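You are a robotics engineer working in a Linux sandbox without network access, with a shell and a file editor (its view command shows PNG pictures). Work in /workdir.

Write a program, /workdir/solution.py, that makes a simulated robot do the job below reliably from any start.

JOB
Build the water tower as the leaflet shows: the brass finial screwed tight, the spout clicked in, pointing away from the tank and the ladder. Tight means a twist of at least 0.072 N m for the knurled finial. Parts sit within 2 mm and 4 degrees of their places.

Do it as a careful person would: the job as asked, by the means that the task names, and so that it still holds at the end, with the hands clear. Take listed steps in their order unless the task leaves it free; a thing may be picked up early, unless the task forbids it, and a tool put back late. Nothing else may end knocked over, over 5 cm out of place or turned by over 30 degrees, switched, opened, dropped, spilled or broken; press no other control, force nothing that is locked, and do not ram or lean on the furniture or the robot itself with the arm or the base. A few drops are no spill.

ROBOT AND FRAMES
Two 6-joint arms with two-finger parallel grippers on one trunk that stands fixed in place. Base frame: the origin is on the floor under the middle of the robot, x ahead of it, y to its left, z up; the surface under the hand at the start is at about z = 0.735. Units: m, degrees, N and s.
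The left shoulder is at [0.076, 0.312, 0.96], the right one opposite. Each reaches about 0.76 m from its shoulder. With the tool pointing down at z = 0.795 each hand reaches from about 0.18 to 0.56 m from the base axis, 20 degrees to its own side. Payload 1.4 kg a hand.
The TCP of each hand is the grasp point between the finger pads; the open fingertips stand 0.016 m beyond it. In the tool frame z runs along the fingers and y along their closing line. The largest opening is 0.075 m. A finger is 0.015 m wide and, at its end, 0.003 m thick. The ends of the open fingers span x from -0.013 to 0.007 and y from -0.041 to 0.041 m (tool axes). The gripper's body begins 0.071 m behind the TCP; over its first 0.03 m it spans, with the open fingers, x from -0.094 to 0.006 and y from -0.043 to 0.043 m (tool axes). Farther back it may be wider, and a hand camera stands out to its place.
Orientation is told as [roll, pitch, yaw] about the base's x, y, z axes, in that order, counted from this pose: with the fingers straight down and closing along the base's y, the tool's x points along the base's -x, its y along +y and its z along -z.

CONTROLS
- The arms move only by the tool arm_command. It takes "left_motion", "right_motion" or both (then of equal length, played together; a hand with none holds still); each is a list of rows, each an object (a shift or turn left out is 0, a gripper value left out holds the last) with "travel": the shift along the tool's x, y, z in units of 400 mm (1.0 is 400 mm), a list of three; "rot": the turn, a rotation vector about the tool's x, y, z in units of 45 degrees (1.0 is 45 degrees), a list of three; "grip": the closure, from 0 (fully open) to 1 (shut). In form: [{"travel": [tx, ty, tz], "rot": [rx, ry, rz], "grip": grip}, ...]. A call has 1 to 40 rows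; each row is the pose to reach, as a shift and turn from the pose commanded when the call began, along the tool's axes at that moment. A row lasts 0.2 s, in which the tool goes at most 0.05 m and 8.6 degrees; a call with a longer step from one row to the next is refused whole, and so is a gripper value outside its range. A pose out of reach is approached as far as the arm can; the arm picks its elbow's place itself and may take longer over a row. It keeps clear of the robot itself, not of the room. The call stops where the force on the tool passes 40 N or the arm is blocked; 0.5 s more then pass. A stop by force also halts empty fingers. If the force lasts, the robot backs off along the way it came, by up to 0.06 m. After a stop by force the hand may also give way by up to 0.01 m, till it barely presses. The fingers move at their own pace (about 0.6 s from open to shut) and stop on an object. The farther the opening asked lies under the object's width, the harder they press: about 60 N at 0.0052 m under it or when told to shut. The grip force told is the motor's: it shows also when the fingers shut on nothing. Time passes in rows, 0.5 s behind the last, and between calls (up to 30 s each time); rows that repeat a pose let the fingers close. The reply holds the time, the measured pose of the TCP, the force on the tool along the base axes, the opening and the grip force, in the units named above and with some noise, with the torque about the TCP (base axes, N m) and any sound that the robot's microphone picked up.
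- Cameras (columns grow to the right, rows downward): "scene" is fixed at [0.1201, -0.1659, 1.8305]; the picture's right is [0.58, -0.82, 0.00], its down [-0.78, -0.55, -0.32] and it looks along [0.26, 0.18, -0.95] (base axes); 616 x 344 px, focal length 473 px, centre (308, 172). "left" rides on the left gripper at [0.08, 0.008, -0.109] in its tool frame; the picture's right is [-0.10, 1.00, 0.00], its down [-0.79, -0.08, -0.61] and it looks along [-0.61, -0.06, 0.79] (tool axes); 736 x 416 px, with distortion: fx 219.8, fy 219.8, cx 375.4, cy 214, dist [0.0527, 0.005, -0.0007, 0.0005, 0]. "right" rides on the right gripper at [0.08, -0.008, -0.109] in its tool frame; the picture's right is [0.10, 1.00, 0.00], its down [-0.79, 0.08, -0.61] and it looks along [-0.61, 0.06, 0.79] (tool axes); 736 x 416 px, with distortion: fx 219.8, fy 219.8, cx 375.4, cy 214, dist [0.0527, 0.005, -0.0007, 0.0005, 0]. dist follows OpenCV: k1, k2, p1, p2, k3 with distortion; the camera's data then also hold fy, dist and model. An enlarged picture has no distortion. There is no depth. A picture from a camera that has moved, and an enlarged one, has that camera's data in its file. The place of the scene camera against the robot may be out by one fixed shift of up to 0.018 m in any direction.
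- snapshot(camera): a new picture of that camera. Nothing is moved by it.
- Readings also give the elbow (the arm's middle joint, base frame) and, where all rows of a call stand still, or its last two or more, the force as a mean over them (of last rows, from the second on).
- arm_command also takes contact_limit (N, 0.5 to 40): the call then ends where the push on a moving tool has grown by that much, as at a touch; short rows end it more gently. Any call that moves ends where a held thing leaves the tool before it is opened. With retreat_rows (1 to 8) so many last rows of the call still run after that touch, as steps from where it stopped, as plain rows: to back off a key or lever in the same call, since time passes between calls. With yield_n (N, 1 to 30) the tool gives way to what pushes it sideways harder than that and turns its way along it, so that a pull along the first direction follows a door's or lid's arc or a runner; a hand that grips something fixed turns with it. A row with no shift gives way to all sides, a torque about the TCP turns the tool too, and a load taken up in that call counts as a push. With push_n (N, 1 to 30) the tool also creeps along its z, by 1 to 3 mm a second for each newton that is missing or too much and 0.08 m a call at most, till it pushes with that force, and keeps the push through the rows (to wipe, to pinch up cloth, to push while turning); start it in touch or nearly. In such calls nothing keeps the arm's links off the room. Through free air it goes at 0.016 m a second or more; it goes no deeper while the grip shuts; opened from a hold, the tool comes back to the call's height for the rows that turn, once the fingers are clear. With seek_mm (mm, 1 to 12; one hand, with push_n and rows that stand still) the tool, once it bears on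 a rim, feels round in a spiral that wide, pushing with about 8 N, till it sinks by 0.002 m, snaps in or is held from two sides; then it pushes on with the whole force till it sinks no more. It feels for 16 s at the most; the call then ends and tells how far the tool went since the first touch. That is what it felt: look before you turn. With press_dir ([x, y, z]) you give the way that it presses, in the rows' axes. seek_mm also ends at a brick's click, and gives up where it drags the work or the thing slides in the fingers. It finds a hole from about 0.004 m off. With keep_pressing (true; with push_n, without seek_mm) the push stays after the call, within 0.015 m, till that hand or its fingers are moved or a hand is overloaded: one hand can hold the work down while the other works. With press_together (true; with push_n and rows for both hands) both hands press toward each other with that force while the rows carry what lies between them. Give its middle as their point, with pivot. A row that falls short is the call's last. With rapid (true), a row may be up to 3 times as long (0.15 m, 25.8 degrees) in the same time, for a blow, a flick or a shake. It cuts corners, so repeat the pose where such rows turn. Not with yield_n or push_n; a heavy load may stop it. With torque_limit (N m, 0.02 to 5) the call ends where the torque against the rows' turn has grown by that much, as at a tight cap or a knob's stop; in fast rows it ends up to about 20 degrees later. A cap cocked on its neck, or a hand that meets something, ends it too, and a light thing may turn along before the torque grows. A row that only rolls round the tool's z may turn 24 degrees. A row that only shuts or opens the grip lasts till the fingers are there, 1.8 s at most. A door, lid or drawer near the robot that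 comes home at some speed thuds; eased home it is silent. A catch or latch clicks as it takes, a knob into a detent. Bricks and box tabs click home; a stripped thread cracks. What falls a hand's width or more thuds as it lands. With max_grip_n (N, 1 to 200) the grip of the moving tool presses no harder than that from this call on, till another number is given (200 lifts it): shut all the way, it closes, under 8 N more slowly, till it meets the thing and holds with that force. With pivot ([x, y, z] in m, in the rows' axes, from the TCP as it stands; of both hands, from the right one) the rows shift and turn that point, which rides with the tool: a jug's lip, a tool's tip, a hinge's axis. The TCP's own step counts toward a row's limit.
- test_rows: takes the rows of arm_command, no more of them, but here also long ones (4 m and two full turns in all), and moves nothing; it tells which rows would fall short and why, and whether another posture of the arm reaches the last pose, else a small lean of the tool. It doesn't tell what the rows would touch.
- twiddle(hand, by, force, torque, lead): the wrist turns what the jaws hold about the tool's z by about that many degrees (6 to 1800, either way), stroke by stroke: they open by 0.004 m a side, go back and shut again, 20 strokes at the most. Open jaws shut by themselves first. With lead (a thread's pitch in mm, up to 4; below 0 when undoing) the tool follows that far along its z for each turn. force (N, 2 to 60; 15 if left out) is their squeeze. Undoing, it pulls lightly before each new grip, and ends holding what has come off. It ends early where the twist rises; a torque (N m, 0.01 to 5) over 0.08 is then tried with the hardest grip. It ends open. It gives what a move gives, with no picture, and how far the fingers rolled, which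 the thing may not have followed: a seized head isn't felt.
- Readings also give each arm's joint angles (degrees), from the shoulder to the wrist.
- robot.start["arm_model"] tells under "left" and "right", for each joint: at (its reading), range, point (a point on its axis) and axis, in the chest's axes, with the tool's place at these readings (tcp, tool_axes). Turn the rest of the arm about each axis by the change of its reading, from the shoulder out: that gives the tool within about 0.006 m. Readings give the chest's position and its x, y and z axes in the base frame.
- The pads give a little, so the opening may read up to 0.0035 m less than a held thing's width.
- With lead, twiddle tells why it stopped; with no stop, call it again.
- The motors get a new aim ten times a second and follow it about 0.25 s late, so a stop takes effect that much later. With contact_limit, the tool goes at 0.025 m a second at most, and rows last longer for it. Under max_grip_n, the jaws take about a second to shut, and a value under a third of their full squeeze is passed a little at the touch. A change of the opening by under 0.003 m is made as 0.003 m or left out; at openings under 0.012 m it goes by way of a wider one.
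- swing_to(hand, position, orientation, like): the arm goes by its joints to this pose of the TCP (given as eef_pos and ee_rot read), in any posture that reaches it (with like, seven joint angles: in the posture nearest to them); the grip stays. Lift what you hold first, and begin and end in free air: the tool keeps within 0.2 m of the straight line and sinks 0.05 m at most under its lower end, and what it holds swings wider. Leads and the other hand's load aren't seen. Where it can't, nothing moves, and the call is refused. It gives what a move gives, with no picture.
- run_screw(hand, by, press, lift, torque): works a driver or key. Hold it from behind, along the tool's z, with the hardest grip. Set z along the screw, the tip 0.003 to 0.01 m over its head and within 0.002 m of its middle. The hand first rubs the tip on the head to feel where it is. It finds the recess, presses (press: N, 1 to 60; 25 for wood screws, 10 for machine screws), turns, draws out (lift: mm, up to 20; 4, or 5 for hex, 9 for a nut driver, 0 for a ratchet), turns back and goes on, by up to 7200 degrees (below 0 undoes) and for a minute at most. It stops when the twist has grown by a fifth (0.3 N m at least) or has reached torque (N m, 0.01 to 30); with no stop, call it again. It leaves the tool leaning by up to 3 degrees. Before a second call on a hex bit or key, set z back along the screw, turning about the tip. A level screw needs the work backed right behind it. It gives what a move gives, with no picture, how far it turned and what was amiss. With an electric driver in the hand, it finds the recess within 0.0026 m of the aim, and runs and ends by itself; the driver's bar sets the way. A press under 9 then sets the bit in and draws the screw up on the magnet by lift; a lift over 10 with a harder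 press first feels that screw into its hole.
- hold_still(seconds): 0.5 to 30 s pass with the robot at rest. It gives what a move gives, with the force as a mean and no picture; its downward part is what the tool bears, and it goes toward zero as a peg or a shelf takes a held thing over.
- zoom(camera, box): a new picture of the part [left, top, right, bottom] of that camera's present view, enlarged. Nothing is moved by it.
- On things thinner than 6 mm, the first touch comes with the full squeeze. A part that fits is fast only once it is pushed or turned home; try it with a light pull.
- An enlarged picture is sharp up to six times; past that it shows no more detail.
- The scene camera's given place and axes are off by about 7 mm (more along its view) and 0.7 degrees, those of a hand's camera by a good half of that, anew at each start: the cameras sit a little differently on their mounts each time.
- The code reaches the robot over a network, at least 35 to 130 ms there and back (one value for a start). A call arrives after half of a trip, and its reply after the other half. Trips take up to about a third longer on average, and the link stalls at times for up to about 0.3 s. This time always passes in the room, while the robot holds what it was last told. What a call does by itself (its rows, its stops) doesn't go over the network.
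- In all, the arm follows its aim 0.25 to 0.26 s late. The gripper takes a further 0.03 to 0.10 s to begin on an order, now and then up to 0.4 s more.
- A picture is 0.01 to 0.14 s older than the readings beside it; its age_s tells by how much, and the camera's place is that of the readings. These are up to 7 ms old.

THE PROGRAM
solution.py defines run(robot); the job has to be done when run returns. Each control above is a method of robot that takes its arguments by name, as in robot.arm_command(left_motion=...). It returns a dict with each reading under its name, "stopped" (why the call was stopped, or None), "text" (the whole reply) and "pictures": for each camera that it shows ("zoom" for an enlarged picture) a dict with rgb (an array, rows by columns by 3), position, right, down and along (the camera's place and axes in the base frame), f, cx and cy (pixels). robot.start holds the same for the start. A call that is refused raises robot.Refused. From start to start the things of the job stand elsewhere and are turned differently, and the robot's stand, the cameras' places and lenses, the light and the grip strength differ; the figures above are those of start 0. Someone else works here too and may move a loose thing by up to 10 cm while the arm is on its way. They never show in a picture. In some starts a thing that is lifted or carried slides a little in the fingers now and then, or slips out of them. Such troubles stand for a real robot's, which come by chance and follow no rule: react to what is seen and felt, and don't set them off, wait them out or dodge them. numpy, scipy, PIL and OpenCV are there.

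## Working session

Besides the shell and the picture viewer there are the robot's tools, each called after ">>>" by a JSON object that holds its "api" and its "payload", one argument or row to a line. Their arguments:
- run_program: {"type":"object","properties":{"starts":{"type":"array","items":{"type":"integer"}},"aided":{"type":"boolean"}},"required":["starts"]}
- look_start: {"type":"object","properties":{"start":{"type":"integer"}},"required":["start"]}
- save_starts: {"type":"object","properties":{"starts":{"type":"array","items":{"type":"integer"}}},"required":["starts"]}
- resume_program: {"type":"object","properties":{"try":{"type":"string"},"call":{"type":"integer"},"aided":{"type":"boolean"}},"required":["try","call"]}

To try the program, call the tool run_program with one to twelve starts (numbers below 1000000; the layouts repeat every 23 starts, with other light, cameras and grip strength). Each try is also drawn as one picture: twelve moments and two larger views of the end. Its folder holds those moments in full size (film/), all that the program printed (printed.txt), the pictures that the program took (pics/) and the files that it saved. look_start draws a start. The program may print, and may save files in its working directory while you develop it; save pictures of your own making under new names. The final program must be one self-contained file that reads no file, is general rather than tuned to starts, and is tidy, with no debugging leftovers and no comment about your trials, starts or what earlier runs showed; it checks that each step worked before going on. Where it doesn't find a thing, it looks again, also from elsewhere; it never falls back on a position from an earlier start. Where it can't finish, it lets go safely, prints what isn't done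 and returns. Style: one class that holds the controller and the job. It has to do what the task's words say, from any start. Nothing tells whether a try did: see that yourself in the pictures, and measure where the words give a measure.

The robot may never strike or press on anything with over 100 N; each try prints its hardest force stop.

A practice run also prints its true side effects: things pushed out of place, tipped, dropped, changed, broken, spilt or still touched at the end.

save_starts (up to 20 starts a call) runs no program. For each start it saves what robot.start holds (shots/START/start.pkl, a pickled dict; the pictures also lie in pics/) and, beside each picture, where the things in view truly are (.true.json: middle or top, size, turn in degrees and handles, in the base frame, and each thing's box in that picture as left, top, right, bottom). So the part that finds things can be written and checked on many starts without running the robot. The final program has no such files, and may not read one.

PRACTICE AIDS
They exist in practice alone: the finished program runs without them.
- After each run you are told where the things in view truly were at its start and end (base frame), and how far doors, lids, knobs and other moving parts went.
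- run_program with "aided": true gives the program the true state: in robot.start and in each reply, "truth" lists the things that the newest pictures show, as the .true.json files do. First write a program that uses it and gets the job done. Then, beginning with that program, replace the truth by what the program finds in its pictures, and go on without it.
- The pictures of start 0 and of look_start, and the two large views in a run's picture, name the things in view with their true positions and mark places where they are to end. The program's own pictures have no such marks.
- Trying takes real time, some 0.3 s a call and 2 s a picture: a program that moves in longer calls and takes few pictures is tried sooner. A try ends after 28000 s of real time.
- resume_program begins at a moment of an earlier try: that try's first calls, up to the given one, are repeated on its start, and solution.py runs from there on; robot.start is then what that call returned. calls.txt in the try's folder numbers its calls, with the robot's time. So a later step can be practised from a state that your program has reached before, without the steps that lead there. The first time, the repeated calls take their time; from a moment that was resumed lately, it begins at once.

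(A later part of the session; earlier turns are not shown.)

```bash
cd /workdir && ls -la . src runs && wc -l src/*.py && cat src/00_head.py src/a_geom.py src/b_shape.py src/c_vision.py
```

```text
.:
total 376
drwxr-xr-x  9 agent agent   4096 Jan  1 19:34 .
drwxr-xr-x 22 root  root    4096 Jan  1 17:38 ..
drwxr-xr-x  2 agent agent   4096 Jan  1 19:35 __pycache__
-rw-r--r--  1 agent agent 229908 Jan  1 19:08 cal0.pkl
-rw-r--r--  1 agent agent   5926 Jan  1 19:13 cal1.pkl
-rw-r--r--  1 agent agent   3445 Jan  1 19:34 debug.py
-rw-r--r--  1 agent agent   5028 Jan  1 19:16 dev.py
-rw-r--r--  1 agent agent  13945 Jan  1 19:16 eyes0.pkl
-rw-r--r--  1 agent agent   3747 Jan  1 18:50 lib0.py
-rw-r--r--  1 agent agent    935 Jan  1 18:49 mont.py
-rw-r--r--  1 agent agent   2011 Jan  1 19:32 offline.py
drwxr-xr-x  2 agent agent   4096 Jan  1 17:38 pics
drwxr-xr-x  9 agent agent   4096 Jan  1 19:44 runs
drwxr-xr-x 29 agent agent   4096 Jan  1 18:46 shots
-rw-r--r--  1 agent agent   1075 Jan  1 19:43 solution.py
drwxr-xr-x  2 agent agent   4096 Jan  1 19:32 src
drwxr-xr-x  3 agent agent   4096 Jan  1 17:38 start0
-rw-r--r--  1 agent agent   1190 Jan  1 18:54 t1.py
-rw-r--r--  1 agent agent   2019 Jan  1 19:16 t10.py
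-rw-r--r--  1 agent agent    358 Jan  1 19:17 t11.py
-rw-r--r--  1 agent agent   1359 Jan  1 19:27 t12.py
-rw-r--r--  1 agent agent    837 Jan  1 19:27 t13.py
-rw-r--r--  1 agent agent    549 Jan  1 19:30 t14.py
-rw-r--r--  1 agent agent    460 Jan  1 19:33 t15.py
-rw-r--r--  1 agent agent    330 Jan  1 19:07 t2.py
-rw-r--r--  1 agent agent   2077 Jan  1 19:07 t3.py
-rw-r--r--  1 agent agent    791 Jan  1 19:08 t4.py
-rw-r--r--  1 agent agent   2911 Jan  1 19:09 t5.py
-rw-r--r--  1 agent agent   2197 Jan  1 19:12 t6.py
-rw-r--r--  1 agent agent   1873 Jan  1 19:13 t7.py
-rw-r--r--  1 agent agent    495 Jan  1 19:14 t8.py
-rw-r--r--  1 agent agent   2539 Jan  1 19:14 t9.py
drwxr-xr-x  2 agent agent   4096 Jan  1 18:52 view

runs:
total 36
drwxr-xr-x 9 agent agent 4096 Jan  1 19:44 .
drwxr-xr-x 9 agent agent 4096 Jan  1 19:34 ..
drwxr-xr-x 4 agent agent 4096 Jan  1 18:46 003_start2
drwxr-xr-x 4 agent agent 4096 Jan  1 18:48 004_start2
drwxr-xr-x 4 agent agent 4096 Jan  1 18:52 005_start0
drwxr-xr-x 4 agent agent 4096 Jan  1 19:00 006_start0
drwxr-xr-x 6 agent agent 4096 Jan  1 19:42 007_start0
drwxr-xr-x 6 agent agent 4096 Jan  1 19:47 008_start0
drwxr-xr-x 6 agent agent 4096 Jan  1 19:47 008_start3

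src:
total 100
drwxr-xr-x 2 agent agent  4096 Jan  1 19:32 .
drwxr-xr-x 9 agent agent  4096 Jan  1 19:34 ..
-rw-r--r-- 1 agent agent   276 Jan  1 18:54 00_head.py
-rw-r--r-- 1 agent agent  2341 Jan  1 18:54 a_geom.py
-rw-r--r-- 1 agent agent  7733 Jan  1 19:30 b_shape.py
-rw-r--r-- 1 agent agent  9594 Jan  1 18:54 c_vision.py
-rw-r--r-- 1 agent agent  6211 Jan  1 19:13 d_arm.py
-rw-r--r-- 1 agent agent  3974 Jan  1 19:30 e_models.py
-rw-r--r-- 1 agent agent 11042 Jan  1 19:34 f_plan.py
-rw-r--r-- 1 agent agent  7553 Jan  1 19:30 g_find.py
-rw-r--r-- 1 agent agent 30337 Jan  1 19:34 h_builder.py
    9 src/00_head.py
   93 src/a_geom.py
  150 src/b_shape.py
  180 src/c_vision.py
  126 src/d_arm.py
   62 src/e_models.py
  208 src/f_plan.py
  137 src/g_find.py
  529 src/h_builder.py
 1494 total
"""Builds the water tower kit with two arms, steering every step by fitting part models to camera pictures."""

import itertools
from types import SimpleNamespace

import cv2
import numpy as np
from scipy.spatial import ConvexHull
from scipy.spatial.transform import Rotation
# ---------------------------------------------------------------- rigid motions

MM = 0.001
DEG = np.pi / 180
EX, EY, EZ = np.eye(3)
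DOWN = np.diag([-1.0, 1.0, -1.0])


def rot(vector):
    """Rotation matrix of a rotation vector."""
    return cv2.Rodrigues(np.asarray(vector, float).reshape(3))[0]


def rotvec(matrix):
    """Rotation vector of a rotation matrix."""
    return Rotation.from_matrix(matrix).as_rotvec()


def pose(rotation=None, position=(0, 0, 0)):
    out = np.eye(4)
    if rotation is not None:
        out[:3, :3] = rotation
    out[:3, 3] = position
    return out


def shift(x=0.0, y=0.0, z=0.0):
    return pose(None, (x, y, z))


def spin(axis, degrees):
    return pose(rot(np.asarray(axis) * degrees * DEG))


def inv(frame):
    return pose(frame[:3, :3].T, -frame[:3, :3].T @ frame[:3, 3])


def carry(frame, points):
    return np.asarray(points) @ frame[:3, :3].T + frame[:3, 3]


def unit(vector):
    return vector / np.maximum(np.linalg.norm(vector, axis=-1, keepdims=True), 1e-12)


def square_up(matrix):
    u, _, v = np.linalg.svd(matrix)
    return u @ v


def nudge(frame, step):
    """The frame shifted by step[:3] and turned about its origin by step[3:], along its parent's axes."""
    return pose(rot(step[3:]) @ frame[:3, :3], frame[:3, 3] + step[:3])


def gap(frame, target):
    """The step that nudges the frame onto the target."""
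    return np.r_[target[:3, 3] - frame[:3, 3], rotvec(target[:3, :3] @ frame[:3, :3].T)]


def skew(v):
    return np.array([[0, -v[2], v[1]], [v[2], 0, -v[0]], [-v[1], v[0], 0]])


def spread(mm, degrees, axes=None):
    """Covariance of a step with these standard deviations, along the given axes."""
    cov = np.diag(np.r_[np.ones(3) * mm * MM, np.ones(3) * degrees * DEG] ** 2)
    return cov if axes is None else turn_cov(cov, axes)


def turn_cov(cov, rotation):
    both = np.kron(np.eye(2), rotation)
    return both @ cov @ both.T


def lever(arm):
    """Maps a step of a frame to the step of a point fixed to it at this distance."""
    out = np.eye(6)
    out[:3, 3:] = -skew(arm)
    return out


def wrap(degrees, period=360.0):
    return (degrees + period / 2) % period - period / 2


def heading(vector):
    return np.arctan2(vector[1], vector[0]) / DEG


def angle(a, b):
    return np.arccos(np.clip(unit(a) @ unit(b), -1, 1)) / DEG
# ---------------------------------------------------------------- shapes
# A piece is a convex solid (with optional convex pockets) and its edges. Sizes are given in millimetres.

def piece(planes, corners, edges, paint, pockets=()):
    corners = np.asarray(corners, float)
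    middle = (corners.min(0) + corners.max(0)) / 2
    return SimpleNamespace(planes=np.asarray(planes, float), corners=corners, edges=edges, paint=paint,
                           pockets=list(pockets), middle=middle,
                           radius=np.linalg.norm(corners - middle, axis=1).max())


def hull(points, paint, drawn=True):
    """Convex hull of the points. An edge is (start, end, one face's normal, the other's, is a crease)."""
    points = np.asarray(points, float) * MM
    solid = ConvexHull(points)
    edges = []
    for i, others in enumerate(solid.neighbors if drawn else []):
        for j in others[others > i]:
            one, other = solid.equations[i, :3], solid.equations[j, :3]
            if one @ other < 0.99999:
                a, b = np.intersect1d(solid.simplices[i], solid.simplices[j])
                edges.append((points[a], points[b], one, other, one @ other < 0.8))
    return piece(np.unique(solid.equations.round(8), axis=0), points[solid.vertices], edges, paint)


def block(x, y, z, paint, pockets=(), drawn=True):
    """A box over these ranges (a single number is a width about zero), with pockets sunk into its top."""
    spans = [(-s / 2, s / 2) if np.isscalar(s) else s for s in (x, y, z)]
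    out = hull(list(itertools.product(*spans)), paint, drawn)
    top = spans[2][1]
    for px, py, wx, wy, floor in pockets:
        ranges = (px - wx / 2, px + wx / 2), (py - wy / 2, py + wy / 2)
        out.pockets.append(block(*ranges, (floor - 0.3, top + 1), paint, drawn=False).planes)
        for a, b, one, other, _ in block(*ranges, (floor, top), paint).edges:
            if max(one[2], other[2]) > 0.5:
                out.edges.append((a, b, EZ, EZ, True))
            elif min(one[2], other[2]) < -0.5 and floor > spans[2][0] - 0.01:
                wall = -(one if abs(one[2]) < 0.5 else other)
                out.edges.append((a, b, wall, wall, True))
    return out


def turned(profile, paint, sides=32, frame=None):
    """Pieces of a body of revolution about z; the profile lists (radius, height) from the foot up."""
    profile = np.array([(0, profile[0][1]), *profile, (0, profile[-1][1])], float)
    turns = np.arange(sides + 1) * 2 * np.pi / sides
    rays = np.c_[np.cos(turns), np.sin(turns), 0 * turns] * 2 / (1 + np.cos(np.pi / sides))
    slopes = unit(np.diff(profile, axis=0)[:, ::-1] * (1, -1))
    faces = [unit(rays[:-1] + rays[1:]) * s[0] + EZ * s[1] for s in slopes]
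    rings = [rays * r + EZ * z for r, z in profile]
    pieces, edges = [], []
    for k in range(1, len(profile) - 1):
        crease = slopes[k - 1] @ slopes[k] < 0.8
        edges += [(rings[k][i] * MM, rings[k][i + 1] * MM, faces[k - 1][i], faces[k][i], crease) for i in range(sides)]
        if profile[k + 1, 1] != profile[k, 1]:
            edges += [(rings[k][i] * MM, rings[k + 1][i] * MM, faces[k][i - 1], faces[k][i], False) for i in range(sides)]
            pieces.append(hull(np.vstack([rings[k], rings[k + 1]]), paint, drawn=False))
    pieces[0].edges = edges
    return pieces if frame is None else [moved(p, frame) for p in pieces]


def tube(start, end, radius, paint):
    axis = np.subtract(end, start).astype(float)
    across = unit(np.cross(axis, EY if abs(unit(axis)[1]) < 0.9 else EX))
    frame = pose(np.c_[across, np.cross(unit(axis), across), unit(axis)], np.multiply(start, MM))
    return turned([(radius, 0), (radius, np.linalg.norm(axis))], paint, 16, frame)


def moved(part, frame):
    def planes(p):
        normals = p[:, :3] @ frame[:3, :3].T
        return np.c_[normals, p[:, 3] - normals @ frame[:3, 3]]
    edges = [(carry(frame, a), carry(frame, b), frame[:3, :3] @ m, frame[:3, :3] @ n, crease)
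             for a, b, m, n, crease in part.edges]
    return piece(planes(part.planes), carry(frame, part.corners), edges, part.paint, map(planes, part.pockets))


def ring(radius, height, sides=16):
    """Edges of a circle drawn on an upward face."""
    turns = np.arange(sides + 1) * 2 * np.pi / sides
    points = np.c_[radius * np.cos(turns), radius * np.sin(turns), height + 0 * turns] * MM
    return [(a, b, EZ, EZ, True) for a, b in zip(points, points[1:])]


def shape(pieces, marks=(), spacing=1.0):
    """A thing's pieces together with points spaced along all its edges."""
    rows, paints = [], []
    for edges, paint in [(p.edges, p.paint) for p in pieces] + [(marks, "any")]:
        for a, b, one, other, crease in edges:
            length = np.linalg.norm(b - a)
            count = max(1, min(int(length / (spacing * MM)), 90))
            along = (np.arange(count)[:, None] + 0.5) / count
            rest = np.r_[unit(b - a), one, other, crease, length / count]
            rows.append(np.c_[a + along * (b - a), np.tile(rest, (count, 1))])
            paints += [paint] * count
    rows = np.vstack(rows)
    corners = np.vstack([p.corners for p in pieces])
    return SimpleNamespace(pieces=pieces, points=rows[:, :3], tangents=rows[:, 3:6], one=rows[:, 6:9],
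                           other=rows[:, 9:12], crease=rows[:, 12] > 0, lengths=rows[:, 13],
                           paints=np.array(paints), corners=corners, middle=(corners.min(0) + corners.max(0)) / 2)


def skin(body):
    """Points spread over a shape's edges and flat tops, for clearance checks."""
    points = [body.corners, body.points]
    for part in body.pieces:
        low, high = part.corners.min(0), part.corners.max(0)
        grid = np.mgrid[low[0]:high[0]:5 * MM, low[1]:high[1]:5 * MM].reshape(2, -1).T
        for height in (low[2], high[2]):
            layer = np.c_[grid, np.full(len(grid), height)]
            points.append(layer[depth_outside(part.planes, layer) < 1e-6])
    points = np.vstack(points)
    return points[np.unique(np.floor(points / (3 * MM)), axis=0, return_index=True)[1]]


def depth_outside(planes, points):
    """A lower bound on the distance of points from a convex solid; negative inside."""
    return (points @ planes[:, :3].T + planes[:, 3]).max(-1)


def span_inside(planes, eye, rays, shrink=0.0):
    """The stretch of each ray (0 at the eye, 1 at its end) that lies inside a convex solid."""
    start = planes[:, :3] @ eye + planes[:, 3] + shrink
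    rate = rays @ planes[:, :3].T
    rate[np.abs(rate) < 1e-12] = 1e-12
    hits = -start / rate
    return np.where(rate < 0, hits, 0).max(1), np.minimum(np.where(rate > 0, hits, 1).min(1), 1)


def hidden(points, eye, things):
    """Which points are hidden from the eye by the things, each a (shape, pose, margin)."""
    out = np.zeros(len(points), bool)
    for body, frame, margin in things:
        back = inv(frame)
        origin = carry(back, eye)
        rays = carry(back, points) - origin
        squares = (rays ** 2).sum(1)
        for part in body.pieces:
            toward = part.middle - origin
            reach = np.clip(rays @ toward / squares, 0, 1)
            near = toward @ toward - 2 * reach * (rays @ toward) + reach ** 2 * squares
            near = np.flatnonzero(~out & (near < (part.radius + margin) ** 2))
            if len(near):
                enter, leave = span_inside(part.planes, origin, rays[near], 0.06 * MM - margin)
                blocked = enter < leave
                for pocket in part.pockets:
                    first, last = span_inside(pocket, origin, rays[near], -0.1 * MM - margin)
                    blocked &= ~((first <= enter) & (last >= leave))
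                out[near[blocked]] = True
    return out
# ---------------------------------------------------------------- pictures

def lens(picture):
    """A picture with its optics; 'eye' is the camera's pose as the robot reads it."""
    dist = picture.get("dist")
    axes = square_up(np.c_[picture["right"], picture["down"], picture["along"]])
    return SimpleNamespace(image=cv2.GaussianBlur(picture["rgb"].astype(np.float32), (0, 0), 0.6),
                           size=np.array(picture["rgb"].shape[1::-1]), eye=pose(axes, picture["position"]),
                           f=np.array([picture["f"], picture.get("fy", picture["f"])]),
                           centre=np.array([picture["cx"], picture["cy"]]) - 0.5,
                           dist=np.zeros(5) if dist is None else np.array(dist, float))


def project(view, points):
    """Pixels of points given in the camera's frame."""
    flat = points[..., :2] / np.maximum(points[..., 2:], 1e-4)
    if view.dist.any():
        k1, k2, p1, p2, k3 = view.dist
        x, y = flat[..., 0], flat[..., 1]
        r2 = x * x + y * y
        gain = 1 + r2 * (k1 + r2 * (k2 + r2 * k3))
        flat = np.stack([x * gain + 2 * p1 * x * y + p2 * (r2 + 2 * x * x),
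                         y * gain + p1 * (r2 + 2 * y * y) + 2 * p2 * x * y], -1)
    return flat * view.f + view.centre


def sight(view, pixels):
    """Directions of pixels in the camera's frame."""
    pixels = np.atleast_2d(pixels).astype(float)
    rays = np.c_[(pixels - view.centre) / view.f, np.ones(len(pixels))]
    for _ in range(25 if view.dist.any() else 0):
        rays[:, :2] += 0.6 * (pixels - project(view, rays)) / view.f
    return rays


def in_picture(view, pixels, border=0):
    return ((pixels >= border) & (pixels <= view.size - 1 - border)).all(-1)


def sample(image, pixels):
    grid = pixels.astype(np.float32)
    return cv2.remap(image, grid[..., 0], grid[..., 1], cv2.INTER_LINEAR, borderMode=cv2.BORDER_REPLICATE)


def outline(view, eye, things, blockers, limit=500, spacing=3.0):
    """Visible edge points of the things, each a (shape, pose), seen by a camera at 'eye'."""
    back = inv(eye)
    found = []
    for body, frame in things:
        toward = carry(inv(frame), eye[:3, 3]) - body.points
        toward = unit(toward)
        one, other = (toward * body.one).sum(1), (toward * body.other).sum(1)
        rim = (one > 0) != (other > 0)
        keep = np.flatnonzero(rim | (body.crease & (np.minimum(one, other) > 0.05)))
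        points = carry(frame, body.points[keep])
        local = carry(back, points)
        pixels = project(view, local)
        ahead = project(view, local + 1e-5 * body.tangents[keep] @ (back @ frame)[:3, :3].T) - pixels
        behind = np.where((one > other)[keep, None], body.other[keep], body.one[keep]) @ (back @ frame)[:3, :3].T
        normals = unit(ahead[:, ::-1] * (1, -1))
        normals *= np.where(((project(view, local + 1e-5 * behind) - pixels) * normals).sum(1) < 0, -1, 1)[:, None]
        length = np.linalg.norm(ahead, axis=1) * body.lengths[keep] / 1e-5
        seen = (local[:, 2] > 0.02) & in_picture(view, pixels, 3)
        found.append([a[seen] for a in (points, pixels, normals, length, rim[keep], body.paints[keep])])
    columns = [np.concatenate(c) for c in zip(*found)]
    for step, hide in ((max(spacing, columns[3].sum() / limit / 2.5), True), (None, False)):
        step = step or max(spacing, columns[3].sum() / limit)
        count = np.floor(np.cumsum(np.minimum(columns[3], step)) / step + 1e-6)
        columns[3] = np.maximum(columns[3], step)
        columns = [c[np.diff(count, prepend=0) > 0] for c in columns]
        if hide:
            seen = ~hidden(columns[0], eye[:3, 3], [(b, f, 0.0) for b, f in things] + list(blockers))
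            columns = [c[seen] for c in columns]
    return SimpleNamespace(points=columns[0], pixels=columns[1], normals=columns[2], rim=columns[4], paints=columns[5])


def edge_rates(view, eye, edges, centre):
    """How far each edge point moves along its normal, in pixels, per step of the things about 'centre'."""
    local = carry(inv(eye), edges.points)
    grad = np.stack([((project(view, local + 1e-6 * axis) - edges.pixels) * edges.normals).sum(1) / 1e-6
                     for axis in eye[:3, :3]], 1)
    return np.c_[grad, np.cross(edges.points - centre, grad)]


def edge_candidates(view, edges, reach):
    """Offsets and strengths of the picture's edges along each point's normal."""
    offsets = np.arange(-reach - 4, reach + 5, dtype=float)
    line = edges.pixels[:, None] + offsets[None, :, None] * edges.normals[:, None]
    side = 1.5 * (edges.normals[:, ::-1] * (1, -1))[:, None]
    left, middle, right = (sample(view.image, line + k * side) for k in (-1, 0, 1))
    colours = (left + middle + right) / 3
    across = np.linalg.norm(colours[:, 2:] - colours[:, :-2], axis=2) / 2
    along = np.linalg.norm(left - right, axis=2)[:, 1:-1] / 3
    level = 0.012 * colours[:, 1:-1].sum(2) + 2.0
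    before, here, after = across[:, 2:-4], across[:, 3:-3], across[:, 4:-2]
    strength = here ** 2 / (here ** 2 + level[:, 3:-3] ** 2 + 9 * along[:, 3:-3] ** 2)
    strength *= (here > before) & (here >= after) & in_picture(view, line[:, 4:-4], 1)
    strength *= plausible(view, edges, colours[:, 1:-7], colours[:, 7:-1])
    where = offsets[4:-4] + np.clip((after - before) / np.maximum(2 * (2 * here - before - after), 1e-6), -0.5, 0.5)
    best = np.argsort(-strength, axis=1)[:, :min(12, strength.shape[1])]
    return np.take_along_axis(where, best, 1), np.take_along_axis(strength, best, 1)


def plausible(view, edges, inside, outside):
    return 1.0


def settle(rates, where, strength, prior, start, widths):
    """Refines a step so that the points fall on picture edges; prior is (information, mean)."""
    step = start
    for width in widths:
        miss = where - (rates @ step)[:, None]
        likely = strength * np.exp(-0.5 * (miss / width) ** 2)
        share = likely / (likely.sum(1, keepdims=True) + 0.15)
        weight = share.sum(1) / max(width, 0.7) ** 2
        aim = (share * where).sum(1) / np.maximum(share.sum(1), 1e-9)
        info = rates.T @ (rates * weight[:, None])
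        step = np.linalg.solve(info + prior[0], rates.T @ (weight * aim) + prior[0] @ prior[1])
    hit = (strength * np.exp(-0.5 * ((where - (rates @ step)[:, None]) / widths[-1]) ** 2)).max(1)
    off = step - prior[1]
    return step, info, hit, np.log(hit + 0.15).sum() - 0.5 * off @ prior[0] @ off


def search(rates, where, strength, prior, reach, rng):
    """The best step found from many random starts under the prior."""
    grid = np.arange(-reach, reach + 1)
    width = max(1.5, reach / 12)
    table = np.log(0.15 + (strength[..., None] * np.exp(-0.5 * ((where[..., None] - grid) / width) ** 2)).max(1))
    rows = np.arange(len(rates))
    root = np.linalg.cholesky(np.linalg.inv(prior[0]))

    def scores(steps):
        index = np.clip(np.rint(steps @ rates.T).astype(int) + reach, 0, 2 * reach)
        off = steps - prior[1]
        return table[rows, index].sum(1) - 0.5 * ((off @ prior[0]) * off).sum(1)

    steps = prior[1] + rng.standard_normal((1500, 6)) * rng.uniform(0.2, 1.3, (1500, 1)) @ root.T
    for scale in (0.3, 0.12):
        steps = steps[np.argsort(-scores(steps))[:24]]
        steps = np.vstack([steps, np.repeat(steps, 40, 0) + scale * rng.standard_normal((960, 6)) @ root.T])
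    steps = np.vstack([steps[np.argsort(-scores(steps))[:48:4]], prior[1]])
    widths = np.geomspace(1.5 * width, 1.0, 7)
    return max((settle(rates, where, strength, prior, s, widths) for s in steps), key=lambda r: r[3])[0]


def fit(views, things, centre, cov, blockers=(), limit=450, widest=60):
    """Finds the common step of the things about 'centre' that lays their edges on those in the pictures.

    views: (picture, camera pose) pairs; cov: covariance of the step beforehand. Gives the motion (a pose), the
    information that the pictures add, the share of edge points matched and their number.
    """
    rng = np.random.default_rng(0)
    home = pose(None, centre)
    frame, known = home, np.linalg.inv(cov)
    out = SimpleNamespace(motion=np.eye(4), info=np.zeros((6, 6)), share=0.0, count=0, cov=cov, step=np.zeros(6))
    reach = None
    for stage in range(4):
        motion = frame @ inv(home)
        placed = [(body, motion @ at) for body, at in things]
        seen = [(view, eye, outline(view, eye, placed, blockers, limit)) for view, eye in views]
        seen = [s for s in seen if len(s[2].points) >= 4]
        if not seen:
            return out
        rates = np.vstack([edge_rates(view, eye, edges, frame[:3, 3]) for view, eye, edges in seen])
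        if stage == 0:
            reach = int(np.clip(2.5 * np.sqrt(((rates @ cov) * rates).sum(1).max()), 6, widest))
        else:
            reach = max(6, reach // 3)
        where, strength = map(np.vstack, zip(*(edge_candidates(view, edges, reach) for view, _, edges in seen)))
        prior = known, gap(frame, home)
        step = np.zeros(6)
        if stage == 0:
            step = search(rates, where, strength, prior, reach, rng)
        else:
            step, info, hit, _ = settle(rates, where, strength, prior, step,
                                        (3, 2.2, 1.6, 1.2, 1, 1) if stage == 1 else (1.3, 1, 0.8, 0.8, 0.8))
        frame = nudge(frame, step)
    info *= min(1.0, 60 / max(hit.sum(), 1))
    return SimpleNamespace(motion=frame @ inv(home), info=info, share=float((hit > 0.25).mean()), count=len(hit),
                           cov=np.linalg.inv(info + known), step=gap(home, frame), score=float(hit.mean()))
```

```bash
cd /workdir && cat src/d_arm.py src/e_models.py
```

```text
# ---------------------------------------------------------------- the arm's chain
# Joint vectors and poses come in batches here: q is (n, 6), poses are (n, 4, 4).

JOINTS = [0, 1, 3, 4, 5, 6]
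# How far the links may lie from their readings: mount (6), joint zeros (6), flange (6), sag under gravity (4).
FLAW_MEAN = np.r_[np.zeros(18), 0.5, 0.6, 5.0, 3.7] * DEG
FLAW_SIGMA = np.r_[np.full(3, 25 * MM), 1.2 * DEG, 1.2 * DEG, 2 * DEG, np.array([0.5, 0.7, 0.7, 3, 3, 3]) * DEG,
                   np.full(3, 0.7 * MM), np.full(3, 0.25 * DEG), np.array([0.25, 0.35, 1.5, 2]) * DEG]


def turns_about(axis, angles):
    cross = skew(axis)
    return np.eye(3) + np.sin(angles)[:, None, None] * cross + (1 - np.cos(angles))[:, None, None] * cross @ cross


def signed_angle(a, b, axis):
    return np.arctan2(np.cross(a, b) @ axis, (a * b).sum(-1) - (a @ axis) * (b @ axis))


def chain(model, chest):
    """The joint axes of one arm in the robot's frame."""
    points = np.array(model["point"])[JOINTS] + chest
    axes = unit(np.array(model["axis"])[JOINTS])
    home = pose(square_up(np.array(model["tool_axes"]).T), np.add(model["tcp"], chest))
    along = np.linalg.lstsq(np.c_[axes[4], -axes[5]], points[5] - points[4], rcond=None)[0]
    return SimpleNamespace(points=points, axes=axes, home=home, wrist=points[4] + along[0] * axes[4],
                           at=np.array(model["at"])[JOINTS] * DEG, limits=np.array(model["range"])[JOINTS] * DEG)


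def forward(links, q):
    """Tool poses, and the points and axes of the joints."""
    q = np.atleast_2d(q)
    turn, place = np.tile(np.eye(3), (len(q), 1, 1)), np.zeros((len(q), 3))
    points, axes = [], []
    for point, axis, angles in zip(links.points, links.axes, (q - links.at).T):
        points.append(turn @ point + place)
        axes.append(turn @ axis)
        turn = turn @ turns_about(axis, angles)
        place = points[-1] - turn @ point
    tools = np.tile(np.eye(4), (len(q), 1, 1))
    tools[:, :3, :3], tools[:, :3, 3] = turn, place
    return tools @ links.home, np.stack(points, 1), np.stack(axes, 1)


def backward(links, tools):
    """Joint angles for tool poses; NaN where the arm is too short."""
    motion = tools @ inv(links.home)
    points, axes = links.points, links.axes
    out = np.cross(axes[1], EZ)
    wrist = motion[:, :3, :3] @ links.wrist + motion[:, :3, 3] - points[0]
    yaw = signed_angle(out, wrist, axes[0])
    undo = turns_about(axes[0], -yaw)
    turn = undo @ motion[:, :3, :3]
    pitch = signed_angle(axes[5], turn @ axes[5], axes[1])
    undo_pitch = turns_about(axes[1], -pitch)
    turn = undo_pitch @ turn
    reach = np.einsum("nij,nj->ni", undo, wrist) + points[0] - (links.wrist - points[3]) @ undo_pitch - points[1]
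    upper, fore = points[2] - points[1], points[3] - points[2]
    a, b, c = np.linalg.norm(upper), np.linalg.norm(fore), np.linalg.norm(reach, axis=1)
    cosine = (c * c - a * a - b * b) / (2 * a * b)
    bend = np.arccos(np.where(np.abs(cosine) <= 1, cosine, np.nan))
    shoulder = signed_angle(upper, reach, axes[1]) - np.arctan2(b * np.sin(bend), a + b * np.cos(bend))
    elbow = bend - signed_angle(upper, fore, axes[1])
    q = links.at + np.c_[yaw, shoulder, elbow, pitch - shoulder - elbow, signed_angle(axes[5], turn @ axes[5], axes[4]),
                         -signed_angle(axes[4], axes[4] @ turn, axes[5])]
    middle = links.limits.mean(1)
    return middle + wrap(q - middle, 2 * np.pi)


def sag_loads(links, q):
    """Gravity's leverage on the four joints that give way under it."""
    tools, points, axes = forward(links, q)
    hand = points[:, 3] + 0.1 * tools[:, :3, 2]
    masses = [[(0.6, points[:, 2]), (1.0, points[:, 3]), (0.7, hand)], [(1.0, points[:, 3]), (0.7, hand)],
              [(1.0, hand)], [(1.0, hand)]]
    return np.stack([sum(m * (np.cross(p - points[:, j], -EZ) * axes[:, j]).sum(1) for m, p in load)
                     for j, load in enumerate(masses, 1)], 1)


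def link_angles(links, flaws, q):
    return q + flaws[6:12] + np.pad(sag_loads(links, q) * flaws[18:], ((0, 0), (1, 1)))


def mount_pose(links, flaws, stand):
    shoulder = pose(None, links.points[0])
    return nudge(stand @ shoulder, flaws[:6]) @ inv(shoulder)


def true_tools(links, flaws, stand, q):
    """Where the tool really is on the board for these joint readings; stand is the robot's pose on the board."""
    tools = forward(links, link_angles(links, flaws, np.atleast_2d(q)))[0]
    return mount_pose(links, flaws, stand) @ tools @ nudge(np.eye(4), flaws[12:18])


def joint_readings(links, flaws, stand, tools):
    """The joint readings at which the tool really has these poses on the board."""
    real = backward(links, inv(mount_pose(links, flaws, stand)) @ tools @ inv(nudge(np.eye(4), flaws[12:18])))
    q = real - flaws[6:12]
    return q + real - link_angles(links, flaws, q)


def gaps(frames, targets):
    turns = Rotation.from_matrix(targets[:, :3, :3] @ frames[:, :3, :3].transpose(0, 2, 1)).as_rotvec()
    return np.c_[targets[:, :3, 3] - frames[:, :3, 3], turns]


def flaw_rates(links, flaws, stand, q, mount):
    """Poses of a camera at 'mount' on the tool, and their change with each flaw."""
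    eyes = true_tools(links, flaws, stand, q) @ mount
    rates = [gaps(eyes, true_tools(links, flaws + 1e-5 * e, stand, q) @ mount) / 1e-5 for e in np.eye(len(flaws))]
    return eyes, np.stack(rates, 2)


def calibrate(links, flaws, stand, mount, sightings):
    """The flaws that best explain the sightings, each (joint readings, seen camera pose, covariance)."""
    q, seen, covs = (np.array(column) for column in zip(*sightings))
    trust = np.linalg.inv(covs + spread(0.45, 0.08))
    known = np.diag(FLAW_SIGMA ** -2.0)
    for round_ in range(4):
        eyes, rates = flaw_rates(links, flaws, stand, q, mount)
        miss = gaps(eyes, seen)
        doubt = np.einsum("ni,nij,nj->n", miss, trust, miss) if round_ else np.zeros(len(q))
        pulls = rates.transpose(0, 2, 1) @ trust / (1 + doubt / 25)[:, None, None]
        info = known + (pulls @ rates).sum(0)
        flaws = flaws + np.linalg.solve(info, np.einsum("nij,nj->i", pulls, miss) + known @ (FLAW_MEAN - flaws))
    return flaws, np.linalg.inv(info)
# ---------------------------------------------------------------- the gripper and the kit
# The board's frame has its origin under the tower's rod, on the board's top. A part's frame is at its foot.

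def finger(side):
    """One finger with its pad in the plane y = 0; only its outline as the hand camera sees it is drawn."""
    def section(z, thickness):
        rear, pad = -7.4 - 0.805 * (15.7 - z), 0.029 * (15.7 - z)
        return np.array([(6.2, pad, z), (rear, pad, z), (6.2, thickness, z), (rear, pad + 1.5, z)]) * (1, side, 1)
    tip, knee, root = section(15.7, 2.7), section(-11.2, 7.55), section(-50, 23.9)
    lines = [(tip[2], knee[2]), (knee[2], root[2]), (tip[0], tip[2]), (tip[0], tip[1]), (tip[1], (knee[1] + root[1]) / 2)]
    facing = np.array([0.6, 0, -0.8])
    plate = [(x, side * y, z) for x in (-90, 6.2) for y in (2, 24) for z in (-72, -62)]
    pieces = [hull(np.vstack(pair), "finger", drawn=False) for pair in ((tip, knee), (knee, root), (root, plate))]
    return shape(pieces, [(a * MM, b * MM, facing, facing, True) for a, b in lines])


def holder(x, y, wx, wy):
    return block((x - wx / 2 - 4.75, x + wx / 2 + 4.75), (y - wy / 2 - 4.75, y + wy / 2 + 4.75), (0, 6), "wood",
                 [(x, y, wx + 1.7, wy + 1.7, 0)])


FINGERS = {side: finger(side) for side in (-1, 1)}
PALM = shape([block((-94, 6), 100, (-118, -68), "finger")], spacing=50)
LEG_SEATS = [(21, 23), (21, -23), (-21, 23), (-21, -23)]
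LEG_HOLDERS = [(25, 155 + 45 * k) for k in range(4)]
LADDER_HOLDER, SHAFT_HOLDER, SPOUT_HOLDER = (-55, 300), (-55, 150), (-55, 215)
ROD_TOP = 155.7
BASE = shape([block(96, 150, (0, 14), "turf", [(x, y, 13.5, 13.5, 8) for x, y in LEG_SEATS]
                    + [(0, 0, 18.5, 18.5, 8), (0, -59, 16.5, 8.5, 8)])]
             + turned([(1.95, 8), (1.95, ROD_TOP - 1), (1.15, ROD_TOP)], "brass", 16))
FITTINGS = shape([block(sorted((s * 48.6, s * 56.6)), 90, (0, 5), "wood") for s in (-1, 1)]
                 + [block(48, sorted((s * 75.6, s * 83.6)), (0, 5), "wood") for s in (-1, 1)]
                 + [holder(x, y, 13, 13) for x, y in LEG_HOLDERS]
                 + [holder(*LADDER_HOLDER, 16, 8), holder(*SHAFT_HOLDER, 18, 18), holder(*SPOUT_HOLDER, 12, 12)])
BOARD = shape([block((-165, 355), 760, (-9, 0), "board")], spacing=8)
LEAFLET = shape([hull([(x, y, z) for y in (-211, 211) for x, z in ((154, 0), (350, 0), (350, 266), (344, 266))], "paper")],
                spacing=8)


def chamfered(wx, wy, top, paint):
    corners = list(itertools.product((-1, 1), repeat=2))
    return hull([(a * (wx / 2 - 0.7), b * (wy / 2 - 0.7), 0) for a, b in corners]
                + [(a * wx / 2, b * wy / 2, z) for a, b in corners for z in (0.7, top)], paint)


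SHAPES = {
    "shaft": shape([block(18, 18, (0, 62), "red", [(0, 0, 5.4, 5.4, 0)])]),
    "leg": shape([block(13, 13, (0, 12), "grey"), block(8.4, 8.4, (12, 62), "brown")]
                 + turned([(1.9, 62), (1.9, 65.7), (0.8, 68)], "brown", 12)),
    "deck": shape([block(58, 106, (0, 9), "tan", [(x, y, 5, 5, 0) for x, y in LEG_SEATS]
                         + [(0, 0, 5.4, 5.4, 0), (0, 43, 12.5, 12.5, 3)])]
                  + [block(sorted((s * 10, s * 29)), (-53, -50.5), (9, 14), "yellow") for s in (-1, 1)]),
    "tank": shape(turned([(27, 0), (27, 50)], "red"), ring(2.7, 50)),
    "roof": shape(turned([(29.5, 0), (29.5, 8), (4, 20)], "green"), ring(2.7, 20)),
    "finial": shape(turned([(7, 0), (7.45, 1), (7.45, 10), (7, 11), (2.9, 13.1), (4.5, 16), (4.5, 17.7), (1.95, 20.2),
                            (0.45, 25.1)], "brass", 20), spacing=0.6),
    "ladder": shape([block(16, 8, (0, 12), "grey")]
                    + [block(sorted((s * 5.4, s * 7)), 3, (12, 92), "white") for s in (-1, 1)]),
    "spout": shape([chamfered(12, 12, 24, "black")] + tube((0, 0, 24), (0, 0, 47), 1.95, "black")
                   + tube((0, 4, 17.8), (0, 32, 28.8), 2.35, "white") + tube((0, 31, 30.3), (0, 34, 21.8), 2.35, "white"),
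                   spacing=0.7),
}
```

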